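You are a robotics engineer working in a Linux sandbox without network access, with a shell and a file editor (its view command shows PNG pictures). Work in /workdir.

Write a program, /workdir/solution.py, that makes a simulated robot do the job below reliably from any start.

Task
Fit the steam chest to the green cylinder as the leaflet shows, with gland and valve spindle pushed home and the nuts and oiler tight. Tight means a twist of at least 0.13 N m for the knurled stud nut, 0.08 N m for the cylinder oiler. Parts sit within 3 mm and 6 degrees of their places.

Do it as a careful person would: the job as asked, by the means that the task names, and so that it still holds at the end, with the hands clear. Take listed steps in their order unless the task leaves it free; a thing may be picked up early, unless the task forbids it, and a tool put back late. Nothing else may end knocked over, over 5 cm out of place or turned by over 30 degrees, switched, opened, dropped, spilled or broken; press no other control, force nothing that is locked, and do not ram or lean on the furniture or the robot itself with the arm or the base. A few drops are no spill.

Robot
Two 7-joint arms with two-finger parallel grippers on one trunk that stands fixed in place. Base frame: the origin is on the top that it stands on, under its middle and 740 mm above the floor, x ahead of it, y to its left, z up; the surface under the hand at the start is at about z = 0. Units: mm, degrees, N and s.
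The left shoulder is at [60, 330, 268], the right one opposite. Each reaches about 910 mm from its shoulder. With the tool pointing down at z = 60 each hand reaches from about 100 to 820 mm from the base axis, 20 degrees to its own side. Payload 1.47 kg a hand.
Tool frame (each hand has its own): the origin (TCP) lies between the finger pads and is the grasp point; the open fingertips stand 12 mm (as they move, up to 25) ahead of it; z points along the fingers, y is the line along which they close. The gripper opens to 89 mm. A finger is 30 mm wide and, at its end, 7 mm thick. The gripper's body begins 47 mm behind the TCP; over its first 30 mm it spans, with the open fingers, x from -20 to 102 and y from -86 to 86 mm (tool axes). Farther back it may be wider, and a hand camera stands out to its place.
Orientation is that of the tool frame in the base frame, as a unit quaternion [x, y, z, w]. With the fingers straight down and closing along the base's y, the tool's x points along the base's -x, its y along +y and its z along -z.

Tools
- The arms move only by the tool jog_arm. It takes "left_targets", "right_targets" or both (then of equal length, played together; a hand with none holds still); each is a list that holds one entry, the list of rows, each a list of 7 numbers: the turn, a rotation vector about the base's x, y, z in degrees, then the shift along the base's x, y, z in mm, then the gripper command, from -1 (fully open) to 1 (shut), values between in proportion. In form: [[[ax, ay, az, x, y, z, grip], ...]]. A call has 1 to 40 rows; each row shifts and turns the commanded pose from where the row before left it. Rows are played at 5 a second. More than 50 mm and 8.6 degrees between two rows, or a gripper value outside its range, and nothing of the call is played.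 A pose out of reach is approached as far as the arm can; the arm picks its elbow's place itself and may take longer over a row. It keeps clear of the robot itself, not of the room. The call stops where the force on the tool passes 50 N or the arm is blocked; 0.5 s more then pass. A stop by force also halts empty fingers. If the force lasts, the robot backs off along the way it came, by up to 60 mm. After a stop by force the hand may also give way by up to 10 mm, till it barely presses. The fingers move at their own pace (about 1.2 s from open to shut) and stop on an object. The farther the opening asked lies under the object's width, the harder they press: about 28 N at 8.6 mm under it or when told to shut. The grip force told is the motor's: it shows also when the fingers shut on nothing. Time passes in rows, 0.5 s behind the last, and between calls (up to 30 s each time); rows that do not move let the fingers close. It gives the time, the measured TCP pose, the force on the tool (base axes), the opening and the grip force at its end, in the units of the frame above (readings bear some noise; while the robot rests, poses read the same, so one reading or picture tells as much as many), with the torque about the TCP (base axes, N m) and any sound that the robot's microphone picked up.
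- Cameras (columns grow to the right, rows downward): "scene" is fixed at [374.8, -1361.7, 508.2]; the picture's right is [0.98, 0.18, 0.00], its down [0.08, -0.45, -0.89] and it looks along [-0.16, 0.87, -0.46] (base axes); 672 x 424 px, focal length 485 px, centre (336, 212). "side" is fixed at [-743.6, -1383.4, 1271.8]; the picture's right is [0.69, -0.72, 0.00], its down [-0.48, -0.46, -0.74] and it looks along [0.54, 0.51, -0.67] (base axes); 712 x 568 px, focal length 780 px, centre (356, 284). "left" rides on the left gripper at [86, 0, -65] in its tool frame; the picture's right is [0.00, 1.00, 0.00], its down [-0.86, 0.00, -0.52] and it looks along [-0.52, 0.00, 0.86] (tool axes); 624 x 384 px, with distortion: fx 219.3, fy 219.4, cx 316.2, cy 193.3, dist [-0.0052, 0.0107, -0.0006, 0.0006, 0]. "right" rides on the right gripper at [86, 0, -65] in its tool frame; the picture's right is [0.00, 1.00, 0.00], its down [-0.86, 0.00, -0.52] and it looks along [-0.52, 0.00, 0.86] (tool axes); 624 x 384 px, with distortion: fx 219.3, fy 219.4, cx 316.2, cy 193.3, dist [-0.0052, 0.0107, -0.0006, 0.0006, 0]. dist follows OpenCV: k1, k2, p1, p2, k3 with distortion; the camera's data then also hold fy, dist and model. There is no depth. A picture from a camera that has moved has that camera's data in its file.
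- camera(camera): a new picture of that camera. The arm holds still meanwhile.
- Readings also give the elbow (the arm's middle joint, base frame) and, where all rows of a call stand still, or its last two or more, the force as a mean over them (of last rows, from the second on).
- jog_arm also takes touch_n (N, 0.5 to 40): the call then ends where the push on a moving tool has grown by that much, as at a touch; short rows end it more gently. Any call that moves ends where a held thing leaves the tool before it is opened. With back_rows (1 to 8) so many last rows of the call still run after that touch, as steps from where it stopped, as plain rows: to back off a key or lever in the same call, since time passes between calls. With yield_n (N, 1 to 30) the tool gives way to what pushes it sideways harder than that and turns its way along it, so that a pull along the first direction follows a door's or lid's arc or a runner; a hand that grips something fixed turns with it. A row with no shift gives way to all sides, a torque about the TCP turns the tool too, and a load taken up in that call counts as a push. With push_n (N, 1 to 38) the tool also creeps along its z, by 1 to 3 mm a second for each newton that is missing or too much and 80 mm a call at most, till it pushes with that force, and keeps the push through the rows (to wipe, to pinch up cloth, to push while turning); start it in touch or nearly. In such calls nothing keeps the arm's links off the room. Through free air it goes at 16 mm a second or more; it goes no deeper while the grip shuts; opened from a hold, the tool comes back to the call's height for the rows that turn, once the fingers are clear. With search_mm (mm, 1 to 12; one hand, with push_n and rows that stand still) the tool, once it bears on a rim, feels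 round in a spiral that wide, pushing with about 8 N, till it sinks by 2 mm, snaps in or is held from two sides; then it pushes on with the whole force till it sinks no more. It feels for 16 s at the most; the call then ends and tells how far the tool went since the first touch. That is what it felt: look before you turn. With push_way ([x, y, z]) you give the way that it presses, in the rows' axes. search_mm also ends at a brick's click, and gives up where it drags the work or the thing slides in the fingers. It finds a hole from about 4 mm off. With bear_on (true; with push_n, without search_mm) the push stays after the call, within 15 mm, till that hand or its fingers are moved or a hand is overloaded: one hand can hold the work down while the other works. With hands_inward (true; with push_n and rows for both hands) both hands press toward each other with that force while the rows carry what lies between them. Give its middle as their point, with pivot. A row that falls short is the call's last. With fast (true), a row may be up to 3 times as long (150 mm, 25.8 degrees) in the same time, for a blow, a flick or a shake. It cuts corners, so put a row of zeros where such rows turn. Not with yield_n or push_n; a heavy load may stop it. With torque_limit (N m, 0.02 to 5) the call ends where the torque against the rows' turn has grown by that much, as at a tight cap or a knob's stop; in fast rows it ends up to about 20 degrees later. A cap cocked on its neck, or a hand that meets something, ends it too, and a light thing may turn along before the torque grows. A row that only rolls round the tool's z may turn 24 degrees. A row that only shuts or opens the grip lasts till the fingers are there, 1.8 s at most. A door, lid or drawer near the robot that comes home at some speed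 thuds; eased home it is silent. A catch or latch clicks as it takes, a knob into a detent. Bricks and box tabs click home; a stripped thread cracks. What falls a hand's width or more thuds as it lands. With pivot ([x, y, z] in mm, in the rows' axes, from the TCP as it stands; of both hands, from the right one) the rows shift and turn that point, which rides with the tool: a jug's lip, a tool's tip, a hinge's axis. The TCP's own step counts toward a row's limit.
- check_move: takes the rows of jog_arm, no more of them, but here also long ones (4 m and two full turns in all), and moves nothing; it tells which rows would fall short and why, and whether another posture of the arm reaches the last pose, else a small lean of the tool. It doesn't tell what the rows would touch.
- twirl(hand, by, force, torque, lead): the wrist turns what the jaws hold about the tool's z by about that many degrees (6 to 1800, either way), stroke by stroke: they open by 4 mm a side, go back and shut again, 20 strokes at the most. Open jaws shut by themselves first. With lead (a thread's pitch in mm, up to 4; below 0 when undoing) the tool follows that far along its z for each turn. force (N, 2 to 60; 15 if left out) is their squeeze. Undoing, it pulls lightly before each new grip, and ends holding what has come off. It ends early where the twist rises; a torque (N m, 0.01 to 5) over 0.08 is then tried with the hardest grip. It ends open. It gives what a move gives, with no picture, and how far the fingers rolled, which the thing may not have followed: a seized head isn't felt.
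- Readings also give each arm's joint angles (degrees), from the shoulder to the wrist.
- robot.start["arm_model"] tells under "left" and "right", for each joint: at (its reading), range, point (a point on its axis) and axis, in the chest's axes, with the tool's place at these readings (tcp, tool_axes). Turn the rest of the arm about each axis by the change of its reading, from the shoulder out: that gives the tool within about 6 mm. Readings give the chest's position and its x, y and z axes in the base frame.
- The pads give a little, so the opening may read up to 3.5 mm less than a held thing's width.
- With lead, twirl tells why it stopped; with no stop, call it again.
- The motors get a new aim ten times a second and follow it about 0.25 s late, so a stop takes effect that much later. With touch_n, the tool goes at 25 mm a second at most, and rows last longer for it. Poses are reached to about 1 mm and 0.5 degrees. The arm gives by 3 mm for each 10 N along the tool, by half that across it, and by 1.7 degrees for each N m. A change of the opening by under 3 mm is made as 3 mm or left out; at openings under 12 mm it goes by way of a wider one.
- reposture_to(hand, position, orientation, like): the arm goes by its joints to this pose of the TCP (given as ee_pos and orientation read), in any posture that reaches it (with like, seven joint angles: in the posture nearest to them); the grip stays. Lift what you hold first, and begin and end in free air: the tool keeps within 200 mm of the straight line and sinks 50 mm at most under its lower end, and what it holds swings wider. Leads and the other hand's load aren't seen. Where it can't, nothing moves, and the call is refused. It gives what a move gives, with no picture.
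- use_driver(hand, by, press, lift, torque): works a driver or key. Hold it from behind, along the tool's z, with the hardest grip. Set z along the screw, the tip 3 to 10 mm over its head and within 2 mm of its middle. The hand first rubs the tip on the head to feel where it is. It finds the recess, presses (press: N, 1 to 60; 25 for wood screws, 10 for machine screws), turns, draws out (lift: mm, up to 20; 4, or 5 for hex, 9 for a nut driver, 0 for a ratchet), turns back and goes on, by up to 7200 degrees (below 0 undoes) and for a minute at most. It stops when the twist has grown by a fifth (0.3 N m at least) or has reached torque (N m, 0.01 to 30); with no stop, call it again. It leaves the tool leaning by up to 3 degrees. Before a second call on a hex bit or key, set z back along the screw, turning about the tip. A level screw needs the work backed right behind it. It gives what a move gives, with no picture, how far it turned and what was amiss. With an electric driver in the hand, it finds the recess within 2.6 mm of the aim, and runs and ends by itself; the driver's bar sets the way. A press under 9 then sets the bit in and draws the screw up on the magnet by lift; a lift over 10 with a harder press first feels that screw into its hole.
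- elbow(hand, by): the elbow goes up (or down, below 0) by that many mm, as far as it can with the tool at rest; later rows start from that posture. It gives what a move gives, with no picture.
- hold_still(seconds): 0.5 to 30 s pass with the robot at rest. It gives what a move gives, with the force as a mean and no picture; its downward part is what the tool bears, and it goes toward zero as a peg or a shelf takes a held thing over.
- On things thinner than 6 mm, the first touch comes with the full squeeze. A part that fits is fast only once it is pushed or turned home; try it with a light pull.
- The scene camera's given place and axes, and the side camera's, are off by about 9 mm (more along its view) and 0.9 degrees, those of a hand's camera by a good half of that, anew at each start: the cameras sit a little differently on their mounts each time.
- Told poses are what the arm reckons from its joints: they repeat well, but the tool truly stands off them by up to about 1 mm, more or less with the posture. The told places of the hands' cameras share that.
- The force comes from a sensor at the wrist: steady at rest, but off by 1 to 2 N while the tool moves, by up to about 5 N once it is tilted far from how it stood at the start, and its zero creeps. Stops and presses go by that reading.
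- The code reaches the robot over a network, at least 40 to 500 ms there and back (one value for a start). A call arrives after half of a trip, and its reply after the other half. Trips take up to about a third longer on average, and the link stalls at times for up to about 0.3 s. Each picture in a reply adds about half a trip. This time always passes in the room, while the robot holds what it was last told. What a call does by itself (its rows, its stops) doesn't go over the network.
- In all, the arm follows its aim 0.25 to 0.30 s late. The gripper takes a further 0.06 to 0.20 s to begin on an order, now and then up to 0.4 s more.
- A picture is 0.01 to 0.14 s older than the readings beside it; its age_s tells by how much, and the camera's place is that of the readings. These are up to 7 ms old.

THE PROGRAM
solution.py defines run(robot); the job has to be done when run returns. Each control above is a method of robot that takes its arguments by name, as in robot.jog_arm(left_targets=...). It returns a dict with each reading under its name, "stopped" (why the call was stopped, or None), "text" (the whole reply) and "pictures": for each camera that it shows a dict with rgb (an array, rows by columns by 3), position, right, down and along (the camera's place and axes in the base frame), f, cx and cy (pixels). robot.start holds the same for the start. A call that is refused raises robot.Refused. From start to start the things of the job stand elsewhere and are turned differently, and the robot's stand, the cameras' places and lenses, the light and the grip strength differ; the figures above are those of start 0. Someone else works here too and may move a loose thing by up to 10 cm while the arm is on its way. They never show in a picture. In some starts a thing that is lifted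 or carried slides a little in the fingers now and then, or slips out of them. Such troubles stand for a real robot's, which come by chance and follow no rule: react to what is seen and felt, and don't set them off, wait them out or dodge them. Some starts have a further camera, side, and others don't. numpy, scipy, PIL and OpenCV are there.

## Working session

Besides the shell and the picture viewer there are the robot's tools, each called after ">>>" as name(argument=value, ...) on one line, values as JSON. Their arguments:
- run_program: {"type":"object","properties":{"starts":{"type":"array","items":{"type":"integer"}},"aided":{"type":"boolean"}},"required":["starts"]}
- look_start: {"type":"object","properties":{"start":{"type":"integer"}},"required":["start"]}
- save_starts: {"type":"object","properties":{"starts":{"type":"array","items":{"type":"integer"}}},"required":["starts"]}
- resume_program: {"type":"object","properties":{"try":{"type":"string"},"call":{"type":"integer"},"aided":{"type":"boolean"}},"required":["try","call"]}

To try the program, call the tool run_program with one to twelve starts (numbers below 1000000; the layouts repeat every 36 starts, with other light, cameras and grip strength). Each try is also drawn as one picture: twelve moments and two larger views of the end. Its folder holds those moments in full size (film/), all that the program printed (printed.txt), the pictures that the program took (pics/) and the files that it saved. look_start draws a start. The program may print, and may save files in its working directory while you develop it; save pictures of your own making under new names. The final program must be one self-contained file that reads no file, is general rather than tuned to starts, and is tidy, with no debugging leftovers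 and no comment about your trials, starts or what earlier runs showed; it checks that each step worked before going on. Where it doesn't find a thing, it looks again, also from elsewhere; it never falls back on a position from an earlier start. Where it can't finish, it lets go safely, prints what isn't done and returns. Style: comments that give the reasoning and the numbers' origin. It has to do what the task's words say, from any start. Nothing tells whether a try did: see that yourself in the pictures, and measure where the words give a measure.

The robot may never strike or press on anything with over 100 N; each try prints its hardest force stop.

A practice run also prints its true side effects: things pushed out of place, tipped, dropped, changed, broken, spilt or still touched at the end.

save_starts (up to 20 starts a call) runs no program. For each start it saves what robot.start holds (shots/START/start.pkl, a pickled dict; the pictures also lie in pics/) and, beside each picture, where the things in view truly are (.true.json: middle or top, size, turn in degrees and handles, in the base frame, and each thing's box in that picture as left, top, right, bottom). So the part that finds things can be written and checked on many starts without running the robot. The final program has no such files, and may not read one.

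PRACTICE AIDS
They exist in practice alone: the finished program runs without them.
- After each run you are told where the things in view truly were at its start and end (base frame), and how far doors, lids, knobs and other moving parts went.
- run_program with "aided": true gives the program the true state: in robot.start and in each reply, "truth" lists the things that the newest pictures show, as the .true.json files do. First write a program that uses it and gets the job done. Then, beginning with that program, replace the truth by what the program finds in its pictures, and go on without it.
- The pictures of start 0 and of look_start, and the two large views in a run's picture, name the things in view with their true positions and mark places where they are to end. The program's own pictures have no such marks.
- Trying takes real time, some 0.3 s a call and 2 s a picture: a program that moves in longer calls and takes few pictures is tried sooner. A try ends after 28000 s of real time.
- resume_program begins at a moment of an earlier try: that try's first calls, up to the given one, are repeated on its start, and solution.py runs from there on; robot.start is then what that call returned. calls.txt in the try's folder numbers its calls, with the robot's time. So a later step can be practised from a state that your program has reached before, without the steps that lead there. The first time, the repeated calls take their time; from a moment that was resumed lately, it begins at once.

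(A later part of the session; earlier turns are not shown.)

```bash
cd /workdir; cat src/f_job.py
```

```text
# ------------------------------------------------------------------------------------------
# Knowing where things are, and moving them about
# ------------------------------------------------------------------------------------------
class Bench:
    """The two arms, and what is known of the things before them."""

    def __init__(self, robot):
        self.left, self.right = self.arms = [Arm(robot, "left"), Arm(robot, "right")]
        self.cylinder = None
        self.fitted = []        # the parts on it, in the leaflet's order
        self.parts = []         # all others
        self.stands = []        # the gaskets' rack and the spindle's rest
        self.heights = None     # of the leaflet and the other kits
        self.ready = self.bore_known = False
        self.searches = 0

    def assembly(self):
        return [self.cylinder] * bool(self.cylinder) + self.fitted

    def loose(self, kind=None):
        """The parts that are known to lie somewhere."""
        return [part for part in self.parts if kind in (None, part.kind) and not part.lost
                and not any(part is arm.holding for arm in self.arms)]

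    def things(self, without=None):
        return [thing for thing in self.assembly() + self.loose() + self.stands
                if thing is not without]

    def ground(self, without=None):
        return Ground(self.things(without), self.heights)

    def park(self, arm):
        """Out to the arm's own side, clear of the other arm wherever that may work."""
        side = np.sign(arm.shoulder[1])
        if not arm.parked:
            arm.opening = FULL_OPENING
            self.go(arm, tool_pose((160, 690 * side, 300), 180 + 60 * side))
            arm.parked = True

    def use(self, arm):
        self.park(self.left if arm is self.right else self.right)

    def go(self, arm, goal, then=()):
        if not any(arm.travel(goal, self.ground(), then, berth) for berth in (0, 50, 110)):
            raise Setback(f"the {arm.side} arm finds no way")

    def clear_of_ground(self, arm, tool, room=10):
        """A tool pose, raised if need be until the hand and its load have that much room."""
        sink = self.ground().room(apply(tool, arm.body()), room)
        return moved(tool, max(0, room - sink) * Z)

    # ---- taking stock --------------------------------------------------------------------
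    def survey(self, x=330, z=250):
        """Pictures of the whole mat from above, every 230 mm. The kit lies within about half
        a metre of the cylinder, which stands before the robot."""
        views, middle = [], self.cylinder and self.cylinder.pose[1, 3]
        for arm, side in ((self.left, 1), (self.right, -1)):
            for y in side * np.array([115, 345, 575, 805]):
                far = abs(y) > 400 and side > 0 if middle is None else abs(y - middle) > 600
                self.use(arm)
                arm.opening = FULL_OPENING
                if not far and arm.travel(tool_pose((x, y, z), 180 + 90 * side, -20), self.ground()):
                    views.append(arm.look())
                    for cylinder in find(views[-1], ["cylinder"]) if middle is None else ():
                        middle = cylinder.pose[1, 3] if cylinder.score > 1.3 else None
        return views

    def take_stock(self, views, as_laid_out):
        """The loose parts are those that the views show best, as many as the kit has left.
        Earlier ones that they don't show make up the number."""
        found, assembly = [], self.assembly()
        for view in views:
            for part in find(view, list(HOLDS), assembly, as_laid_out):
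                part.score += 0.4 * share_in_sight(view, part, assembly) \
                    - norm(part.centre - view.camera[:3, 3]) / 1500
                if abs(part.centre[1] - self.cylinder.pose[1, 3]) < 620:
                    found.append(part)
        found, earlier = best_apart(found), [] if as_laid_out else self.parts
        earlier = [part for part in earlier if not any(
            other.kind == part.kind and overlap(part, other) for other in found)]
        self.parts, self.bore_known = [], False
        for part in found + sorted(earlier, key=lambda p: not (p.lost or perched(p))):
            if sum(other.kind == part.kind for other in self.fitted + self.parts) < COUNTS[part.kind]:
                self.parts.append(part)
        self.stands = [] if as_laid_out else self.stands
        for part in self.parts:
            if on_stand(part) and (as_laid_out or not any(overlap(s, part) for s in self.stands)):
                part.stand = Thing(STANDS[part.kind], part.pose)
                self.stands.append(part.stand)
        heights = map_the_rest(views, self.things())
        self.heights = heights if as_laid_out else np.minimum(self.heights, heights)

    def set_up(self):
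        """Find the cylinder and the parts, and calibrate both cameras on them."""
        views = []
        for x in (330, 220, 420):
            views += self.survey(x)
            if self.cylinder is None:
                found = best_apart([thing for view in views for thing in find(view, ["cylinder"])])
                if not found:
                    continue
                self.cylinder = found[0]
                self.cylinder.pose = found[0].pose @ pose(yaw=90 - 90 * rod_end(views, found[0]))
                self.take_stock(views, True)
            for arm in (self.right, self.left):
                views += [] if arm.calibrated else self.calibrate(arm)
            self.take_stock(views, True)
            if len(self.parts) == sum(COUNTS.values()) - 1:
                break
        if self.cylinder is None:
            raise Setback("the cylinder is nowhere to be seen")
        self.ready = True

    def calibrate(self, arm):
        """Calibrate on the cylinder or, if that is far from this arm, on one of the plates.
        Returns the views taken."""
        def awkwardness(thing):
            return abs(norm((thing.pose[:3, 3] - arm.shoulder)[:2]) - 400) \
                - 150 * (thing is self.cylinder)

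        self.use(arm)
        plates = [part for part in self.loose() if part.kind in ("gasket", "chest", "cover")]
        for anchor in sorted([self.cylinder] + plates, key=awkwardness):
            views, away = [], heading(anchor.pose[:3, 3] - arm.shoulder)
            for yaw, aside in ((90, -40), (90, 40), (180, 0), (270, 0)):
                z = 160 if anchor is self.cylinder else anchor.centre[2] + 100
                tool = tool_pose((*anchor.pose[:2, 3], z), away + yaw) @ pose((-10, aside, 0))
                if arm.travel(self.clear_of_ground(arm, tool), self.ground()):
                    views.append(arm.look())
            before, copy = arm.mount_error, anchor.at(anchor.pose)
            if len(views) >= 3 and calibrate(views, copy) > 0.55:
                anchor.pose, arm.calibrated = copy.pose, True
                return views
            arm.mount_error = before
        raise Setback(f"the {arm.side} camera could not be calibrated")

    # ---- looking closely -----------------------------------------------------------------
    def measure_assembly(self, view, search=True):
        """Fit the cylinder, and the parts on it within their play. It stands loose, so it is
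        searched for farther off if it is not where it was. Without a search it is only adjusted
        by as much as the arm's errors change over a short way."""
        cylinder, riders, held = self.cylinder, self.fitted, view.arm.holding
        others, before = self.things() + [held] * bool(held), [t.pose for t in self.assembly()]
        if len(view.visible_edges(cylinder, others, riders)[0]) < 50:
            return
        spreads = {cylinder: np.array([1.5, 1.5, 0.7, 0.1, 0.1, 0.7]) * (1 if search else 0.4),
                   **{part: [0.3, 0.3, 0.1, 0.1, 0.1, 0.3] for part in riders}}
        near, far, enough = (4, 0.5, 1.5, 0.75), (110, 2, 21, 3), 0.4
        for scans in ([near], [far, near]) if search else [[]]:
            for reach, spacing, *turns in scans:
                level = pose((*cylinder.pose[:2, 3], 0), heading(cylinder.pose[:, 0]))
                carry(cylinder, riders, level)
                view.scan(cylinder, lattice((X, reach, spacing), (Y, reach, spacing)),
                          lattice((Z, *turns)), others, riders)
            fit_edges([view], spreads, others)
            support = view.support(cylinder, others, riders)
            note("assembly", ps(cylinder.pose), round(support, 2), len(view.visible_edges(cylinder, others, riders)[0]))
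            if support > enough:
                return
            enough = max(0.45, support + 0.2)
            for thing, at in zip(self.assembly(), before):
                thing.pose = at

    def now_lies(self, part, at):
        """Note a part's pose. As long as it lies as it was laid out, that shows its stand's."""
        if norm(np.r_[difference(part.pose, at)]) > 15:
            part.stand, part.failed_grips = None, []
        part.pose, part.lost = at, False
        if part.stand:
            part.stand.pose = at

    def notice(self, view, wanted):
        """Follow up the loose parts around the wanted one: they may have been moved. Returns
        whether the view shows the wanted one."""
        if perched(wanted):
            self.measure_assembly(view)
        known, seen, doubtful = self.assembly(), [], []
        unhidden = view.unhidden(known)
        for part in self.loose():
            if norm(part.centre - wanted.centre) < 150 and share_in_sight(view, part, known) > 0.5:
                copy = part.at(part.pose)
                sharpen(view, copy, known)
                edges = view.support(copy, known)
                copy.score = edges + likeness(view, copy, unhidden)
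                if copy.score > 1.45 or edges > (0.5 if perched(part) else 0.85):
                    self.now_lies(part, copy.pose)
                    seen.append(part)
                elif copy.score > 1.05 and edges > 0.5:
                    doubtful.append(copy)
        missed = [part for part in self.loose() if part not in seen and not perched(part)
                  and norm(part.centre - wanted.centre) < 260]
        kinds = sorted({part.kind for part in missed})
        for found in best_apart(doubtful + find(view, kinds, known + seen)):
            same = [part for part in self.parts if part.kind == found.kind and part not in seen]
            part = min(same, key=lambda p: norm(p.centre - found.centre), default=None)
            if part in missed and norm(part.centre - found.centre) < 150 and (
                    found.score > 1.3 or part is wanted and overlap(part, found)):
                self.now_lies(part, found.pose)
                self.bore_known &= part.kind != "chest"
                seen.append(part)
        for chest in seen:
            end = bore_end(view, chest, known + self.loose()) if chest.kind == "chest" else 0
            if end:
                chest.pose, self.bore_known = chest.pose @ pose(yaw=90 - 90 * end), True
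        return wanted in seen

    def views_of(self, point, sides):
        """Pictures of a point, each from one of the sides (headings from it to the camera),
        taken by whichever arm gets there more easily."""
        options = []
        for arm, side, lean in itertools.product(self.arms, sides, (0, -20, 20)):
            # The camera is then 200 mm away, and looks down at 50 degrees.
            tool = tool_pose(point, side + 180, lean) @ pose((40, 0, -90))
            options.append((arm.strain(tool) + 0.5 * abs(lean) + 40 * arm.parked, len(options),
                            arm, side, tool))
        done = []
        for strain, _, arm, side, tool in sorted(options):
            if strain < np.inf and side not in done:
                self.use(arm)
                arm.opening = FULL_OPENING
                if arm.travel(self.clear_of_ground(arm, tool), self.ground()):
                    done.append(side)
                    yield arm.look()

    def look_for(self, part):
        """Look from three sides at where a part was last known to be, and failing that over
        the whole mat. Each search takes other sides than the one before."""
        self.searches += 1
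        sides, place = 35 * self.searches + np.array([0, 90, 180, 270]), part.centre
        if part.lost:
            # It may have come to lie on top of anything near, so the hand stays above that.
            place[2] = self.ground().height(place, 35) + 15
        for second_look in (False, True):
            views = []
            for view in itertools.islice(self.views_of(place, sides), 3):
                if not part.lost and self.notice(view, part):
                    return
                if not views and norm((place - self.cylinder.centre)[:2]) < 120:
                    self.measure_assembly(view)
                views.append(view)
            part.lost, self.bore_known = True, self.bore_known and part.kind != "chest"
            found = make_out(views, part.kind, place, self.things()) if len(views) > 1 else None
            note("make_out", part.kind, found and (ps(found.pose), np.round(found.detail, 2), perched(found)))
            if found:
                self.now_lies(part, found.pose)
                if second_look or norm(found.centre - place) < 70:
                    return
            place, sides = found.centre if found else place * (1, 1, 0), sides + 45
            part.lost = True
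        self.take_stock(self.survey((330, 220, 420)[self.searches % 3], 210), False)
        raise Setback(f"the {part.kind} is not where it was")

    def find_bore(self, chest):
        ends = heading(chest.pose[:, 0]) + np.array([0, 180, 35, 215, -35, 145])
        for view in self.views_of(chest.centre, ends):
            if not self.notice(view, chest):
                self.look_for(chest)
            if self.bore_known:
                return
        raise Setback("neither end of the chest could be seen")

    # ---- handling ------------------------------------------------------------------------
    def pick_up(self, part, goals, screwed=False):
        """Close the fingers on a part so that it can be brought to one of the goals. Returns
        the plan, or None if no arm has such a grip."""
        out_of_reach, seen_by, seen_from = [], None, None
        for _ in range(6):
            if part.kind == "chest" and not self.bore_known:
                self.find_bore(part)
            for plan in plans(self.arms, part, goals, self.ground(part), screwed):
                arm, tool = plan.arm, part.pose @ plan.grip
                if not any(other is arm and norm(difference(at, tool)[1]) < 8
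                           for other, at in out_of_reach):
                    self.use(arm)
                    arm.opening = plan.opening
                    if arm.travel(above(tool), self.ground(), [tool, above(tool, 32)]):
                        break
                    out_of_reach.append((arm, tool))
            else:
                return None
            # The arm's errors change with its posture, so the last look is from about here.
            if arm is seen_by and norm(np.r_[difference(seen_from, arm.aim)]) < 35:
                self.grasp(plan, part)
                return plan
            seen_from = arm.aim
            seen_by = arm if self.notice(arm.look(), part) else self.look_for(part)
        raise Setback(f"the {part.kind} could not be made out from close by")

    def grasp(self, plan, part):
        """Come down on a part, and close the fingers."""
        arm, tool, width = plan.arm, part.pose @ plan.grip, plan.hold.width
        note("grasp", part.kind, plan.hold[:2], "pinch" * (plan.hold is PINCH), tp(tool), plan.lift)
        part.failed_grips.append((arm, tool))       # until it has worked
        if plan.hold is PINCH:
            # The fingertips advance by 2 mm as they close, which presses them to the ground.
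            arm.move(above(tool, 4), step=4, touch_n=6)
            arm.move(above(tool, -5), step=1, touch_n=2, touching=True)
            there = arm.tool[2, 3] < tool[2, 3] + 1
        else:
            arm.move(tool, step=4, touch_n=6)
            there = norm(difference(arm.tool, tool)[0]) < 2.5
        if there:
            # The fingers press hardest from 8.6 mm under the width on.
            arm.grip(width - 10 if width > 24 else 0)
        if not there or not -4.5 < arm.width - width < 2:
            part.lost = True
            raise Setback(f"the fingers did not get hold of the {part.kind}")
        arm.holding, arm.in_hand, arm.held_width = part, inv(plan.grip), arm.width
        arm.taken_from, part.stand = None if perched(part) else part.pose, None
        part.failed_grips.pop()

    @staticmethod
    def lift(arm):
        arm.shift(6 * Z, step=3, touching=True)
        arm.move(above(arm.aim, 26), step=8)

    def measure_load(self, view):
        """Where the held part really is. It can slide between the pads and swing about the
        closing direction, but little else. Returns whether it could be made out."""
        arm, part = view.arm, view.arm.holding
        (x, y, z), axes = view.tool[:3, :3].T, arm.in_hand[:3, :3]
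        pads = apply(inv(arm.in_hand), tip_reach(arm.width) * Z)
        motions = np.array([np.r_[size * way, ORIGIN] for size, way in zip((1.5, 0.4, 0.8), axes)]
                           + [np.r_[np.radians(size) * np.cross(pads, way), size * way]
                              for size, way in zip((0.3, 0.8, 0.4), axes)]).T
        for shifts, turns, spread, enough in (
                (lattice((x, 3, 0.3), (y, 1.2, 0.3)), [ORIGIN], motions, 0.5),
                (lattice((x, 12, 0.7), (z, 10, 1)), lattice((y, 24, 3)), 2 * motions, 0.4)):
            part.pose = view.tool @ arm.in_hand
            if match(view, part, shifts, turns, spread, self.assembly()) > enough:
                measured = inv(view.tool) @ part.pose
                rolled = difference(arm.in_hand, measured)[1] @ measured[:3, 0]
                # The gland goes into its bore at any roll, so the hand need not make up for that.
                arm.in_hand = measured @ pose(roll=-rolled * (part.kind == "gland"))
                return True
        return False

    @staticmethod
    def let_go(arm):
        """Open by 5 mm a side, and lift the hand off."""
        arm.holding = arm.way_out = None
        arm.grip(arm.width + 12)
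        arm.move(above(arm.aim, 10), step=4, touching=True)
        arm.move(above(arm.aim, 35), step=15, touching=True)

    def put_down(self, arm, goal, berth=0):
        """Set the held part down at a pose on the bench; False if the arm can't get there."""
        part, tool = arm.holding, goal @ inv(arm.in_hand)
        if not arm.travel(moved(tool, 30 * Z), self.ground(), [moved(tool, 10 * Z)], berth):
            return False
        seen = self.measure_load(arm.look())
        tool = goal @ inv(arm.in_hand)
        if not arm.move(moved(tool, 5 * Z), step=5, touch_n=6):
            arm.move(moved(tool, -2 * Z), step=1, touch_n=2, touching=True)
        self.now_lies(part, goal)
        part.lost = not seen or arm.tool[2, 3] > tool[2, 3] + 3
        self.let_go(arm)
        return True

    def clear_hands(self):
        """After a setback, bring both hands out into free air. What one of them still holds is
        put back, or else on a free spot, or at worst on whatever is under it."""
        for arm in self.arms:
            part, arm.aim = arm.holding, arm.tool
            if not part and not arm.parked and self.ground().room(apply(arm.aim, arm.body()), 10) < 30:
                self.let_go(arm)
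            if part and arm.way_out is not None:
                self.withdraw(arm)
            if part:
                as_held = moved(part.pose, -part.centre * (1, 1, 0)
                                - apply(part.pose, part.shape.corners)[:, 2].min() * Z)
                goals = [pose(spot, yaw) @ as_held for yaw in (0, 90, -90, 180)
                         for spot in self.free_spots(part)]
                if not any(goal is not None and self.put_down(arm, goal)
                           for goal in [arm.taken_from] + goals):
                    arm.shift((20 - arm.aim[2, 3]) * Z, step=4, touch_n=4, touching=True)
                    self.let_go(arm)
                    part.lost = True
                part.lost |= perched(part)

    @staticmethod
    def withdraw(arm):
        """Take a part back along the way to its seat."""
        arm.move(arm.way_out, step=3, touch_n=10, touching=True)
        arm.way_out = None

    def crowding(self, part, spots):
        """For each spot, a cost for what would be in the hand's way if the part lay there."""
        ground, ways = self.ground(part), Shape.spokes(Z, 16)
        under, beside, around = (
            np.max([ground.height(spots + r * way, 12) for r in radii for way in ways], 0)
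            for radii in (np.arange(0, part.shape.radius + 6, 12), part.shape.radius + np.array([15, 35]),
                          range(60, 141, 20)))
        robot = np.minimum(column_gap(spots), norm(spots, axis=1) + 60)
        return 2000 * (under > 1) + 15 * beside + 2 * around + 3 * np.maximum(0, 290 - robot)

    def free_spots(self, part):
        """Three places with room for a part, near it and in easy reach of the arm that works
        at the cylinder."""
        spots = patch(range(200, 441, 20), self.cylinder.pose[1, 3] + np.arange(-300, 301, 20))
        cost, chosen = self.crowding(part, spots) + 0.5 * norm(spots - part.centre, axis=1), []
        for spot in spots[np.argsort(cost)]:
            if len(chosen) < 3 and all(norm(spot - other) > 90 for other in chosen):
                chosen.append(spot)
        return chosen

    def rearrange(self, part):
        """Set a part down in the open, the right way up. If one move can't do that, tip it part
        of the way, or turn it so that the hand can come at it from the side of its top. Returns
        whether there is a grip for that."""
        places = []
        for (number, spot), (resting, _), yaw in itertools.product(
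                enumerate(self.free_spots(part)), RESTING[part.kind], range(0, 360, 45)):
            at = pose(spot, yaw) @ resting
            shift, degrees = difference(part.pose, at)
            if not on_stand(part.at(at)) and (norm(shift) > 60 or norm(degrees) > 40):
                wrist = spot + WRIST * unit(at[:3, 2] + 1.1 * Z)
                cost = 10 * number + min(100, *(arm.strain_at(wrist) for arm in self.arms))
                if at[2, 2] < 0.9:
                    cost += 150 + 50 * (angle_between(at[2, :3], part.pose[2, :3]) < 20)
                places.append((at, cost))
        plan = self.pick_up(part, places)
        if plan is None:
            return False
        self.lift(plan.arm)
        if not any(self.put_down(plan.arm, plan.goal, berth) for berth in (0, 50)):
            raise Setback(f"the {plan.arm.side} arm finds no way")
        return True

    def shove(self, part):
        """Slide a part that the fingers can't get round some 60 mm into the open, with their
        shut tips. Returns whether there is room for that."""
        ground, corners = self.ground(part), apply(part.pose, part.shape.corners)
        ways, options = Shape.spokes(Z, 12), []
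        foot = np.r_[part.centre[:2], max(corners[:, 2].min(), 0)]
        for way, crowding in zip(ways, self.crowding(part, foot * (1, 1, 0) + 60 * ways)):
            behind = foot + (((corners - foot) @ way).min() - 22) * way
            path = np.vstack([corners + d * way for d in (20, 35, 50, 65)])
            if part.stand or ground.height(path).max() > foot[2] + 1 or nearness(path) > 80:
                continue
            for arm, yaw, lean in itertools.product(self.arms, range(0, 360, 30), (0, 20, -20)):
                tool = tool_pose(behind + (3 + 0.26 * abs(lean)) * Z, yaw, lean) @ pose(-tip_reach(0) * Z)
                options.append((0.2 * crowding + arm.strain(tool) + 0.3 * abs(lean) + 12 * arm.parked,
                                len(options), arm, tool, way))
        for cost, _, arm, tool, way in sorted(options):
            if cost < np.inf and all(
                    ground.room(apply(at, finger_points(0)), 3) > 1 and body_cost(at, 0, ground) < np.inf
                    for at in (moved(tool, d * way) for d in (0, 25, 50, 75))):
                self.use(arm)
                arm.opening = 0
                if arm.travel(above(tool), self.ground(), [tool, moved(tool, 75 * way)]):
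                    note("shove", part.kind, tp(tool), way)
                    if not arm.move(tool, step=4, touch_n=5):
                        arm.shift(75 * way, step=4, touch_n=7)
                    pushed = max((arm.tool - tool)[:3, 3] @ way - 12, 0)
                    part.pose = moved(part.pose, pushed * way)
                    arm.move(above(moved(arm.aim, -5 * way)), step=10, touching=True)
                    return True
        return False

    def neighbours(self, part):
        """The parts that lie within a finger's width of one, the nearest first."""
        gaps = {other: norm(other.centre - part.centre) - other.shape.radius - part.shape.radius
                for other in self.loose() if other is not part and not other.stand}
        return sorted((other for other in gaps if gaps[other] < 35), key=gaps.get)

    def choose(self, kind):
        """The part of this kind to take next. One that has fallen may lie in the way, so it
        goes first."""
        for x in (330, 220, 420):
            if not any(part.kind == kind for part in self.parts):
                self.take_stock(self.survey(x, 210), False)
        part = min((part for part in self.parts if part.kind == kind), default=None,
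                   key=lambda p: (not p.lost, not perched(p), norm(p.centre - self.cylinder.centre)))
        if part is None:
            raise Setback(f"no {kind} is to be seen")
        if part.lost:
            self.look_for(part)
        return part

    def fetch(self, part, seats, screwed):
        """Close the fingers on a part, ready for one of the seats. Returns the plan and that seat."""
        goals = [(self.cylinder.pose @ seat, 0) for seat in seats]
        for _ in range(6):
            if part.lost:
                self.look_for(part)
            plan = self.pick_up(part, goals, screwed)
            if plan:
                return plan, inv(self.cylinder.pose) @ plan.goal
            if not (self.rearrange(part) or self.shove(part)
                    or any(map(self.rearrange, self.neighbours(part)))):
                break
        part.lost = True        # perhaps it does not lie as it seemed to
        raise Setback(f"there is no grip from which the {part.kind} can be fitted")
```

```bash
cd /workdir; cat src/e_plan.py; cat src/d_motion.py
```

```text
# ------------------------------------------------------------------------------------------
# Choosing a grip
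# ------------------------------------------------------------------------------------------
def patch(xs=(0,), ys=(0,), zs=(0,)):
    return np.array(list(itertools.product(xs, ys, zs)), float)


# A hold is a closing direction and a width, and the points where the pads may bear (all in the
# part's frame). The pad has to reach some way beyond such a point for it to count, and may stand
# up to slide mm off their middle. It has to bear along the least length. The less handy holds
# have a cost.
Hold = collections.namedtuple("Hold", "across width points reach slide cost least",
                              defaults=(24, 0, 5))

# A gasket that lies flat leaves no room below its edges, and level fingertips ride over them.
# Leaning fingers catch it with their lowest corners, which are set down beside its middle.
PINCH = Hold(Y, 58, patch(), 0, cost=60)
HOLDS = {
    "gasket": [Hold(Y, 58, patch(xs=range(-42, 43, 2)), 2.5), PINCH,
               *(Hold(Y, 14, patch(xs=range(-28, 29, 2), ys=[y]), 2.5, 8, 25) for y in (-22, 22))],
    "valve": [Hold(Y, 28, patch(xs=range(-14, 15, 2), zs=range(7, 22, 2)), 1),
              Hold(X, 30, patch(ys=range(-13, 14, 2), zs=range(7, 22, 2)), 1, cost=15)],
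    "chest": [Hold(Y, 58, patch(range(-42, 43, 3), zs=range(9, 26, 3)), 1),
              *(Hold(Y, 14, patch(range(-27, 28, 3), [y], range(9, 26, 3)), 1, 8, 25)
                for y in (-22, 22)),
              *(Hold(Z, 26, patch(range(-30, 31, 3), y + np.arange(-6, 7, 3), [13]), 1, cost=25)
                for y in (-22, 22))],
    "gland": [*(Hold(across, 23, patch(xs=range(1, 14)), 4) for across in Shape.spokes(X, 6)[:3]),
              *(Hold(across, 11.6, patch(xs=range(-10, 0)), 2, cost=40)
                for across in Shape.spokes(X, 12)[:6]),
              Hold(X, 25.4, patch([0.7], range(-3, 4), range(-3, 4)), 2, cost=25)],
    "spindle": [hold for across in Shape.spokes(X, 18)[:9] for hold in (
        Hold(across, 15, patch(xs=range(1, 24)), 4),
        Hold(across, 6, patch(xs=range(-66, -18, 2)), 3, cost=60))],
    "cover": [Hold(Y, 58, patch(xs=range(-42, 43, 2), zs=(3, 4.5, 6)), 1)],
    "nut": [Hold(across, 17.6, patch(zs=range(3, 12)), 1, least=3.5)
            for across in Shape.spokes(Z, 12)[:6]],
    "oiler": [*(Hold(across, 25.6, patch(zs=range(17, 31)), 3) for across in Shape.spokes(Z, 24)[:12]),
              Hold(Z, 38, patch(range(-3, 4), range(-3, 4), [19]), 2, cost=25)],
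}
LEANS = (0, 10, -10, 20, -20, 25, 30, -30, 36, -43, -55)

# The grip is the tool's pose in the part's frame. The part has to be let go lift above its
# goal if the fingers would otherwise touch down first.
Plan = collections.namedtuple("Plan", "arm hold grip opening goal lift")


def above(tool, distance=55):
    """A pose to come down from, sliding along the pads. From 55 mm, the camera sees the part
    ahead of the fingers. Close to the robot itself, the hand comes the way that it points."""
    across, place = tool[:3, 1], tool[:3, 3]
    close = norm(place[:2]) < 120 or column_gap(place) < 140
    return moved(tool, distance * (-tool[:3, 2] if close else unit(Z - across[2] * across)))


@functools.lru_cache(maxsize=None)
def finger_points(*openings):
    """The leading edges of the fingers, at each of some openings."""
    rim = [(x, y, 0) for x in (-15, -7.5, 0, 7.5, 15) for y in (0, 7)]
    rim += [(x, 14, -8) for x in (-12, 0, 12)]
    rim += [(x, y, z) for x in (-15, 15) for y in (0, 7) for z in (-6, -12, -20, -30)]
    return np.array([(x, side * (opening / 2 + y), tip_reach(opening) + z)
                     for opening in openings for side in (-1, 1) for x, y, z in rim])


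def pad_places(hold, frame, centred):
    """Ways to shift the tool from a frame so that the pads bear well, and what each costs."""
    if hold is PINCH:
        return np.array([(15 * np.sign(frame[2, 0]), 0, -tip_reach(hold.width))]), np.zeros(1)
    points, slide = apply(inv(frame), hold.points)[:, ::2], 0 if centred else hold.slide
    slides, depths = (a.ravel() for a in np.meshgrid(np.arange(-slide, slide + 1, 2.0),
                                                    np.arange(-8, 18, 1.0)))
    bears = (np.abs(points[:, 0] - slides[:, None]) <= 15 - hold.reach / 2) \
        & (points[:, 1] <= depths[:, None] - hold.reach + 0.01)
    share = bears / np.maximum(bears.sum(1, keepdims=True), 1)
    middle = share @ points
    # What keeps a part from swinging between the pads is the length along which they bear.
    length = np.sqrt(12 * np.maximum((share @ points ** 2 - middle ** 2).sum(1), 1e-6))
    # The farther they reach past it, the more surely they have it.
    spare = depths - points[:, 1].min()
    cost = (150 / length + 12 * (1 - bears.sum(1) / max(bears.sum(1).max(), 1)) + 0.1 * depths
            + 0.3 * np.abs(middle[:, 0] - slides) + 0.5 * np.abs(middle[:, 0])
            + np.maximum(0, 14 - spare))
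    good = length > hold.least
    return np.c_[slides, 0 * slides, depths - tip_reach(hold.width)][good], cost[good]


def ways_to_take(thing, hold, frame, ground, screwed):
    """Where the pads can go so that the hand is clear of what is around a part: rows of a cost,
    an opening and a shift from the frame."""
    shifts, grip_cost = pad_places(hold, frame, screwed)
    start, rows = thing.pose @ frame, [np.zeros((0, 5))]
    for gap, extra in [(4, 0)] if hold is PINCH else [(7, 0), (4, 10)]:
        widths = hold.width + gap * np.arange(3)
        fingers = apply(start, finger_points(*widths) + shifts[:, None])
        cost = grip_cost + extra + nearness(fingers)
        clear = (ground.room(fingers, 0.5 * gap) >= (-0.8 if hold is PINCH else 1.5)) & (cost < np.inf)
        # The rest of the hand only needs a rough check: one for every 6 mm along the pads.
        for band in np.unique(shifts[clear, 0] // 6):
            these = clear & (shifts[:, 0] // 6 == band)
            body = body_cost(start @ pose(shifts[these][cost[these].argmin()]), widths[2], ground)
            if body < np.inf:
                rows.append(np.c_[cost + body, np.full(len(cost), widths[2]), shifts][these])
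    return np.vstack(rows)


def body_cost(tool, opening, ground):
    """Infinite unless the hand behind the fingertips is clear, also as it comes down."""
    skin = hand_shape(round(opening)).skin
    if ground.room(apply(tool, skin[skin[:, 2] < -25]), 5) < 5:
        return np.inf
    return max(nearness(apply(at, skin[skin[:, 2] > -200])) for at in (tool, above(tool)))


def complete_plan(arm, thing, hold, frame, goal, ways, ground):
    """Of the ways to take a part, the best one that is also clear at the goal, with its cost."""
    ways = ways[np.argsort(ways[:, 0])[:200]]
    points = finger_points(hold.width, hold.width + 8) + ways[:, None, 2:]
    lift = np.maximum((-0.8 if hold is PINCH else 1.5)
                      - ground.room(apply(goal @ frame, points), 2.5), 0)
    if thing.kind == "gasket":
        # It is gripped past its underside, so it has to fall the last bit along the studs.
        limit, cost = 12, 25 * ((lift > 0) & (goal[2, 3] + lift > SHOULDER - 1.5))
    else:
        limit, cost = 4 * (goal[2, 3] < 50), 20 * lift
    cost = np.where(lift > limit + 0.01, np.inf, ways[:, 0] + cost)
    best = cost.argmin()
    grip, opening = frame @ pose(ways[best, 2:]), ways[best, 1]
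    if cost[best] == np.inf or body_cost(goal @ grip, opening, ground) == np.inf:
        return np.inf, None
    return cost[best], Plan(arm, hold, grip, opening, goal, lift[best])


def plans(arms, thing, goals, ground, screwed=False):
    """Ways to take a part and bring it to one of the goals, each a pose with a cost, without
    letting go in between; the best first. One to be screwed on is gripped along its axis."""
    queue = []
    for hold, side, lean in itertools.product(HOLDS[thing.kind], (-1, 1), LEANS):
        across = side * thing.pose[:3, :3] @ hold.across
        roll = 90 - angle_between(across, Z)
        start = pose(apply(thing.pose, hold.points.mean(0)), heading(across) - 90, roll=roll) \
            @ tool_pose(ORIGIN, 0, lean)
        frame = inv(thing.pose) @ start
        if abs(roll) > 45 or screwed and frame[2, 2] > -0.999 \
                or hold is PINCH and not 14 < angle_between(frame[:3, 2], -Z) < 33:
            continue
        # Checking for room takes time, so it is put off until a plan's turn has come.
        ways = functools.cache(functools.partial(ways_to_take, thing, hold, frame, ground, screwed))
        # Leaning back from the spindle's head, the camera can see its tip.
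        blind = thing.kind == "spindle" and (frame[0, 2] > -0.3 or frame[0, 0] < 0)
        for arm in arms:
            effort = 12 if arm.parked else min(10, 0.2 * norm(difference(arm.aim, start)[1]))
            effort += arm.strain(start) + 0.3 * abs(lean) + 0.5 * abs(roll) + 35 * blind + hold.cost
            effort += 150 * sum(other is arm and norm(difference(at, start)[1]) < 8
                                for other, at in thing.failed_grips)
            for goal, extra in goals if effort < np.inf else ():
                end = goal @ frame
                if abs(end[2, 1]) < 0.1 and end[2, 2] < -0.5:
                    cost = effort + extra + arm.strain(end) + 0.3 * angle_between(end[:3, 2], -Z)
                    queue.append((cost, len(queue), None, (arm, thing, hold, frame, goal), ways))
    heapq.heapify(queue)
    while queue and queue[0][0] < np.inf:
        cost, number, plan, draft, ways = heapq.heappop(queue)
        if plan:
            yield plan
        elif len(ways()):
            extra, plan = complete_plan(*draft, ways(), ground)
            heapq.heappush(queue, (cost + extra, number, plan, None, None))


# ------------------------------------------------------------------------------------------
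# Moving the arms
# ------------------------------------------------------------------------------------------
class Setback(Exception):
    """A step did not go as planned. It may be tried again."""


class FellShort(Setback):
    """The arm did not get where it was sent."""


DOWN = pose(pitch=180)
WRIST = 247             # how far the last joint lies behind the TCP
COLUMNS = np.array([(60, 330), (60, -330)])     # the arms stand on these, under their shoulders


def tool_pose(xyz, yaw, lean=0, roll=0):
    """Fingers down. At yaw 0 the camera is on the side of -x; a lean lowers the camera."""
    return pose(xyz, yaw, -lean, roll) @ DOWN


def attitude(tool):
    """Yaw, lean and roll, as tool_pose takes them."""
    m = tool @ DOWN
    return np.degrees([np.arctan2(m[1, 0], m[0, 0]), np.arcsin(np.clip(m[2, 0], -1, 1)),
                       np.arctan2(m[2, 1], m[2, 2])])


class Ground:
    """The height of all that stands on the bench, on a millimetre grid. The hands come from
    above, so this is all that is needed to keep them clear."""
    CORNER, SIZE = np.array([-300, -1300]), np.array([1200, 2600])
    RING = np.array([(0, 0)] + [(np.cos(a), np.sin(a)) for a in np.arange(8) * np.pi / 4])

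    def __init__(self, things, heights=None):
        self.z = np.zeros(self.SIZE, np.float32)
        solids = [apply(t.pose, corners) for t in things for _, corners, _ in t.shape.solids]
        for corners in sorted(solids, key=lambda c: c[:, 2].max()):
            cells = ((corners[:, :2] - self.CORNER)[:, ::-1] * 16).astype(np.int32)
            cv2.fillConvexPoly(self.z, cv2.convexHull(cells), corners[:, 2].max(), shift=4)
        if heights is not None:
            np.maximum(self.z, heights, out=self.z)

    def height(self, points, margin=0):
        """The greatest height within margin of each point."""
        cells = points[..., None, :2] + margin * self.RING - self.CORNER + 0.5
        i, j = np.moveaxis(np.clip(cells, 0, self.SIZE - 1).astype(int), -1, 0)
        return self.z[i, j].max(-1)

    def room(self, points, margin):
        """How far the points may sink, if they keep margin away from things sideways."""
        return (points[..., 2] - self.height(points, margin)).min(-1)


def column_gap(points):
    return norm(points[..., None, :2] - COLUMNS, axis=-1).min(-1)


def nearness(points):
    """A cost for points near the robot itself. check_move keeps the hand 66 to 82 mm from a
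    column's axis, by direction. The mast has a round foot, and a plate that juts out."""
    x, y, z = np.moveaxis(points, -1, 0)
    mast = (z < 115) & ((np.hypot(x, y) < 53) | (z > 75) & (x < 83) & (np.abs(y) < 32))
    gap = column_gap(points).min(-1)
    return np.where(mast.any(-1) | (gap < 62), np.inf, np.maximum(0, 88 - gap) ** 2 / 4)


class Arm:
    CRUISE = 200        # an empty hand's height: 25 mm of finger and 15 to spare over the oiler

    def __init__(self, robot, side):
        self.robot, self.side, self.reply = robot, side, robot.start
        model = robot.start["arm_model"][side]
        self.shoulder = np.add(robot.start["chest position"], model["point"][0])
        self.roll_sign = np.sign(np.dot(model["axis"][6], model["tool_axes"][2]))
        self.told_mount = inv(self.tool) @ camera_pose(robot.start["pictures"][side])
        self.mount_error, self.calibrated = np.eye(4), False
        self.mat_colour = np.array([-0.25, 0, 4.4])     # as View.colours last measured it
        self.aim, self.landings = self.tool, 1      # the pose that the motors were last told
        self.opening = FULL_OPENING
        self.holding = self.in_hand = None          # a Thing, and its pose in the tool frame
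        self.held_width = self.taken_from = None    # as it was taken: the opening, and its pose
        self.way_out = None                         # from a seat: the pose to withdraw to
        self.parked = False

    @property
    def tool(self):
        rotation = Rotation.from_quat(self.reply[self.side + "_orientation"]).as_matrix()
        return rigid(rotation, self.reply[self.side + "_ee_pos"])

    @property
    def width(self):
        return self.reply[self.side + "_width"]

    @property
    def force(self):
        return np.array(self.reply[self.side + "_force"], float)

    @property
    def wrench(self):
        """The force and the torque on the tool."""
        return np.array([self.force, self.reply[self.side + "_wrist_torque"]], float)

    @property
    def roll(self):
        """The last joint's angle, counted about the tool's z."""
        return self.roll_sign * self.reply[self.side + "_joint angles"][6]

    def look(self):
        return View(self.robot.camera(camera=self.side)["pictures"][self.side], self)

    def rows(self, start, poses, step, angle):
        grip = float(np.clip(1 - 2 * self.opening / FULL_OPENING, -1, 1))
        rows = []
        for a, b in zip([start] + poses, poses):
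            shift, degrees = difference(a, b)
            count = max(1, int(np.ceil(max(norm(shift) / step, norm(degrees) / angle) - 1e-6)))
            rows += [[*map(float, np.r_[degrees, shift] / count), grip]] * count
        return rows

    def take_reply(self, reply, touching):
        """Keep track of the commanded pose. The joints move in steps, so single readings
        scatter by 0.3 mm about it; in free air their running mean tells it better."""
        self.reply, self.parked = reply, False
        shift, degrees = difference(self.aim, self.tool)
        fell_short = not touching and (norm(shift) > 4 or norm(degrees) > 2)
        if reply["stopped"] or fell_short:
            self.aim, self.landings = self.tool, 0
        elif not touching:
            self.landings = min(self.landings + 1, 5)
            self.aim = moved(self.aim, shift / self.landings, degrees / self.landings)
        if self.holding:
            self.holding.pose = self.tool @ self.in_hand
            if "left the tool" in (reply["stopped"] or "") or self.width < self.held_width - 6:
                part, self.holding = self.holding, None
                part.lost = True
                raise Setback(f"the {part.kind} slipped out of the fingers")
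        if "passed its limit" in (reply["stopped"] or ""):
            raise Setback("the hand met something")
        if "leant on" in reply["text"] and not touching:
            raise FellShort("the arm met something")
        if fell_short and not reply["stopped"]:
            raise FellShort("the arm fell short of its aim")

    def move(self, *poses, step=40, angle=8, touching=False, **options):
        """Go through the poses in straight lines. Returns why the call ended early, or None."""
        rows = self.rows(self.aim, list(poses), step, angle)
        for first in range(0, len(rows), 40):
            for row in rows[first:first + 40]:
                self.aim = moved(self.aim, row[3:6], row[:3])
            reply = self.robot.jog_arm(**{self.side + "_targets": [rows[first:first + 40]]},
                                       **options)
            self.take_reply(reply, touching)
            if reply["stopped"]:
                return reply["stopped"]
        return None

    def shift(self, by, **options):
        return self.move(moved(self.aim, by), **options)

    def true_up(self, goal):
        """The arm stops up to 1 mm off its aim; take that out, as far as the readings show it."""
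        for _ in range(3):
            shift = (goal - self.tool)[:3, 3] * (1, 1, 0)
            if norm(shift) > 0.35:
                self.shift(np.clip(0.8 * shift, -1, 1), touching=True)

    def press(self, poses, newtons, way, **options):
        """Go through poses while the robot's force control keeps up a push along a way."""
        stopped = self.move(*poses, push_n=newtons, push_way=[float(c) for c in way],
                            touching=True, **options)
        self.aim = moved(self.aim, ((self.tool - self.aim)[:3, 3] @ way) * way)
        return stopped

    def wiggle(self, way, radius):
        """Push a part lightly along a way while it circles three times, out and back in, and
        rocks a little, so that it passes over the place where it drops in."""
        a = unit(np.cross(way, Y if abs(way[2]) > 0.5 else Z))
        b, phases = np.cross(way, a), np.linspace(0, np.pi, 25)[1:]
        self.press([moved(self.aim, radius * abs(np.sin(t)) ** 0.7
                          * (np.cos(6 * t) * a + np.sin(6 * t) * b), 0.4 * np.sin(10 * t) * way)
                    for t in phases], 3, way)

    def relax(self, zero, way, turning=True):
        """Follow what has pushed the tool across a way, or twisted it, since the wrench read
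        zero. The arm gives by 1.5 to 3 mm for 10 N, and by 1.7 degrees for each N m."""
        force, torque = self.wrench - zero
        force, torque = force - (force @ way) * way, (torque @ way) * way * turning
        if norm(force) > 1 or norm(torque) > 0.08:
            self.move(moved(self.aim, np.clip(0.2 * force, -2, 2), 1.7 * torque), touching=True)

    def grip(self, opening):
        self.opening = float(np.clip(opening, 0, FULL_OPENING))
        self.move(self.aim, touching=True)

    def twirl(self, degrees, twist, pitch):
        """Screw down what is between the fingers. Returns after how many degrees it took the
        twist; infinite if it never did."""
        self.holding = None
        self.take_reply(self.robot.twirl(hand=self.side, by=degrees, force=20, torque=twist,
                                         lead=pitch), touching=True)
        self.aim, self.opening = self.tool, self.width
        took_twist = "rose to the torque" in (self.reply["stopped"] or "")
        return self.reply["fingers rolled"] if took_twist else np.inf

    def can_follow(self, poses):
        """Ask the robot whether the arm reaches all of these poses, one after the other."""
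        for step in (60, 120, 240):     # check_move takes long rows, but no more than 40
            kept = [self.aim]
            for here, following in zip(poses, poses[1:]):
                (shift, degrees), onward = difference(kept[-1], here), difference(here, following)
                corner = min(norm(shift), norm(onward[0])) > 3 and \
                    angle_between(shift, onward[0]) > 50
                if corner or norm(shift) + 2 * norm(degrees) > step:
                    kept.append(here)
            if len(kept) <= 40:
                rows = self.rows(self.aim, kept[1:] + poses[-1:], 1e4, 180)
                try:
                    reply = self.robot.check_move(**{self.side + "_targets": [rows]})
                except self.robot.Refused:
                    return False
                return "fall short" not in reply["text"]
        return False

    def usual_roll(self, tool):
        """About where the last joint stands at a pose, with the elbow up."""
        return wrap(heading(tool[:3, 3] - self.shoulder) + 180 - attitude(tool)[0])

    def out_in_the_open(self, place, berth):
        """A place moved ahead until the hand can turn freely there: 260 mm from the arm's
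        own column, 200 mm from the other arm's and from the mast at the origin, plus berth."""
        place = np.array(place, float)
        x, y = self.shoulder[:2]
        for column_x, column_y, radius in ((x, y, 260), (x, -y, 200), (0, 0, 200)):
            radius += berth
            if abs(place[1] - column_y) < radius:
                place[0] = max(place[0], column_x + np.sqrt(radius ** 2
                                                            - (place[1] - column_y) ** 2))
        return place

    def routes(self, goal, ground, berth):
        """Lists of poses that lead to a goal, one for each way round that the wrist may have.
        The hand leaves the columns before it turns, and keeps 15 mm clear of the ground. With
        a wider berth, or if it leans far, it stands upright in between."""
        a, b = (np.r_[m[:3, 3], attitude(m)] for m in (self.aim, goal))
        usual = self.roll + wrap(self.usual_roll(self.aim) - self.roll)
        swing = wrap(heading(b[:3] - self.shoulder) - heading(a[:3] - self.shoulder))
        final = self.usual_roll(goal)
        finals = [f for f in (final, final - 360 * np.sign(final)) if abs(f) < 215]
        for final in sorted(finals, key=lambda f: abs(f - usual) * (abs(f) < 185) + 9 * abs(f)
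                            * (abs(f) >= 185)):
            b[3] = a[3] + swing - (final - usual)
            turning = abs(b[3] - a[3]) > 30
            stops, open_legs = [a, b], []
            if turning or berth or norm(b[:2] - a[:2]) > 110:
                leave, enter = (self.out_in_the_open(end, berth) for end in (a, b))
                upright = [g * (1, 1, 1, 1, 0, 0) if berth or turning and abs(g[4]) > 22 else g
                           for g in (leave, enter)]
                stops, open_legs = [a, leave, *upright, enter, b], [1, 2, 3]
            places, in_the_open = [a], [False]
            for leg, (p, q) in enumerate(zip(stops, stops[1:])):
                count = int(np.ceil(max(norm((q - p)[:2]) / 36, norm((q - p)[3:]) / 7.6)))
                for t in np.arange(1, count + 1) / max(count, 1):
                    place = p + (q - p) * t
                    places.append(self.out_in_the_open(place, berth) if leg in open_legs else place)
                    in_the_open.append(leg in open_legs)
            places = np.array(places)
            places[:, 2] = self.heights(places, np.array(in_the_open), a[2], b[2], ground)
            poses = [tool_pose(p[:3], *p[3:]) for p in places]
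            yield poses[int(places[0, 2] < a[2] + 1):] + [goal] * int(
                places[-1, 2] > b[2] + 0.01 or len(places) == 1)

    def heights(self, places, in_the_open, first, last, ground):
        """The tool's height along a way. The arm cuts corners by some 30 mm, so it rises that
        much ahead of a high thing, and it does not dip between two of them. A load is carried
        low, so that it can't fall far."""
        body, cruise = self.body(), 0 if self.holding else self.CRUISE
        run = np.r_[0, np.cumsum(norm(np.diff(places[:, :2], axis=0), axis=1))]
        needed = np.array([15 - ground.room(apply(tool_pose(p[:3] * (1, 1, 0), *p[3:]), body), 15)
                           for p in places])
        apart = np.abs(run[:, None] - run)
        z = (needed - 1.5 * np.maximum(apart - 36, 0)).max(1)
        z[[0, -1]] = needed[[0, -1]]
        climb = np.minimum(first + 1.5 * run, last + 1.5 * (run[-1] - run))
        z = np.maximum(z, np.where(in_the_open, np.minimum(climb, cruise), 0))
        z = np.maximum(z, np.maximum(first - 1.2 * run, last - 1.2 * (run[-1] - run)))
        return np.minimum(np.maximum.accumulate(z), np.maximum.accumulate(z[::-1])[::-1])

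    def body(self):
        """Points on the hand and on its load, in the tool frame."""
        load = [apply(self.in_hand, self.holding.shape.skin)] if self.holding else []
        return np.vstack([hand_shape(round(self.opening)).skin, *load])

    def travel(self, goal, ground, then=(), berth=0):
        """Go to a pose over whatever lies between; False if the arm can't, or can't go on to
        the poses in then."""
        for poses in self.routes(goal, ground, berth):
            if self.can_follow(poses + list(then)):
                way = [self.aim] + poses
                try:
                    stopped = self.move(*poses, step=49, angle=8.5)
                except FellShort:
                    # It keeps farther from the robot than the check foresaw: back out again.
                    reached = np.argmin([norm(np.r_[difference(self.tool, at)]) for at in way])
                    self.move(*way[reached::-1][:5], touching=True)
                    self.aim = self.tool
                    return False
                if stopped:
                    raise Setback(stopped)
                return True
        return False

    def strain(self, tool):
        """How awkward a pose is likely to be for this arm; infinite if it is out of reach."""
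        return self.strain_at(apply(tool, -WRIST * Z)) + 0.6 * max(0, abs(self.usual_roll(tool)) - 140)

    def strain_at(self, wrist):
        """The same for a place of the last joint. That reaches 724 mm from the shoulder, and
        check_move lets it come no nearer than some 190 mm to either column's axis."""
        wrist = wrist - self.shoulder
        radius = norm(wrist[:2])
        stretch = np.hypot(radius - 76, wrist[2]) + 76
        # The forearm also has to pass the mast, and the other arm's column with its bulky joints.
        mast, other = (norm(foot - np.clip(foot @ wrist[:2] / radius ** 2, 0, 1) * wrist[:2])
                       for foot in ((-50, 0) - self.shoulder[:2], -2 * self.shoulder[:2] * (0, 1)))
        if stretch > 730 or min(radius, other) < 180 or mast < 80:
            return np.inf
        return (0.6 * max(0, 250 - radius) + 0.3 * max(0, stretch - 620) + 0.02 * radius
                + 0.8 * max(0, 160 - mast) + 0.6 * max(0, 260 - other))
```

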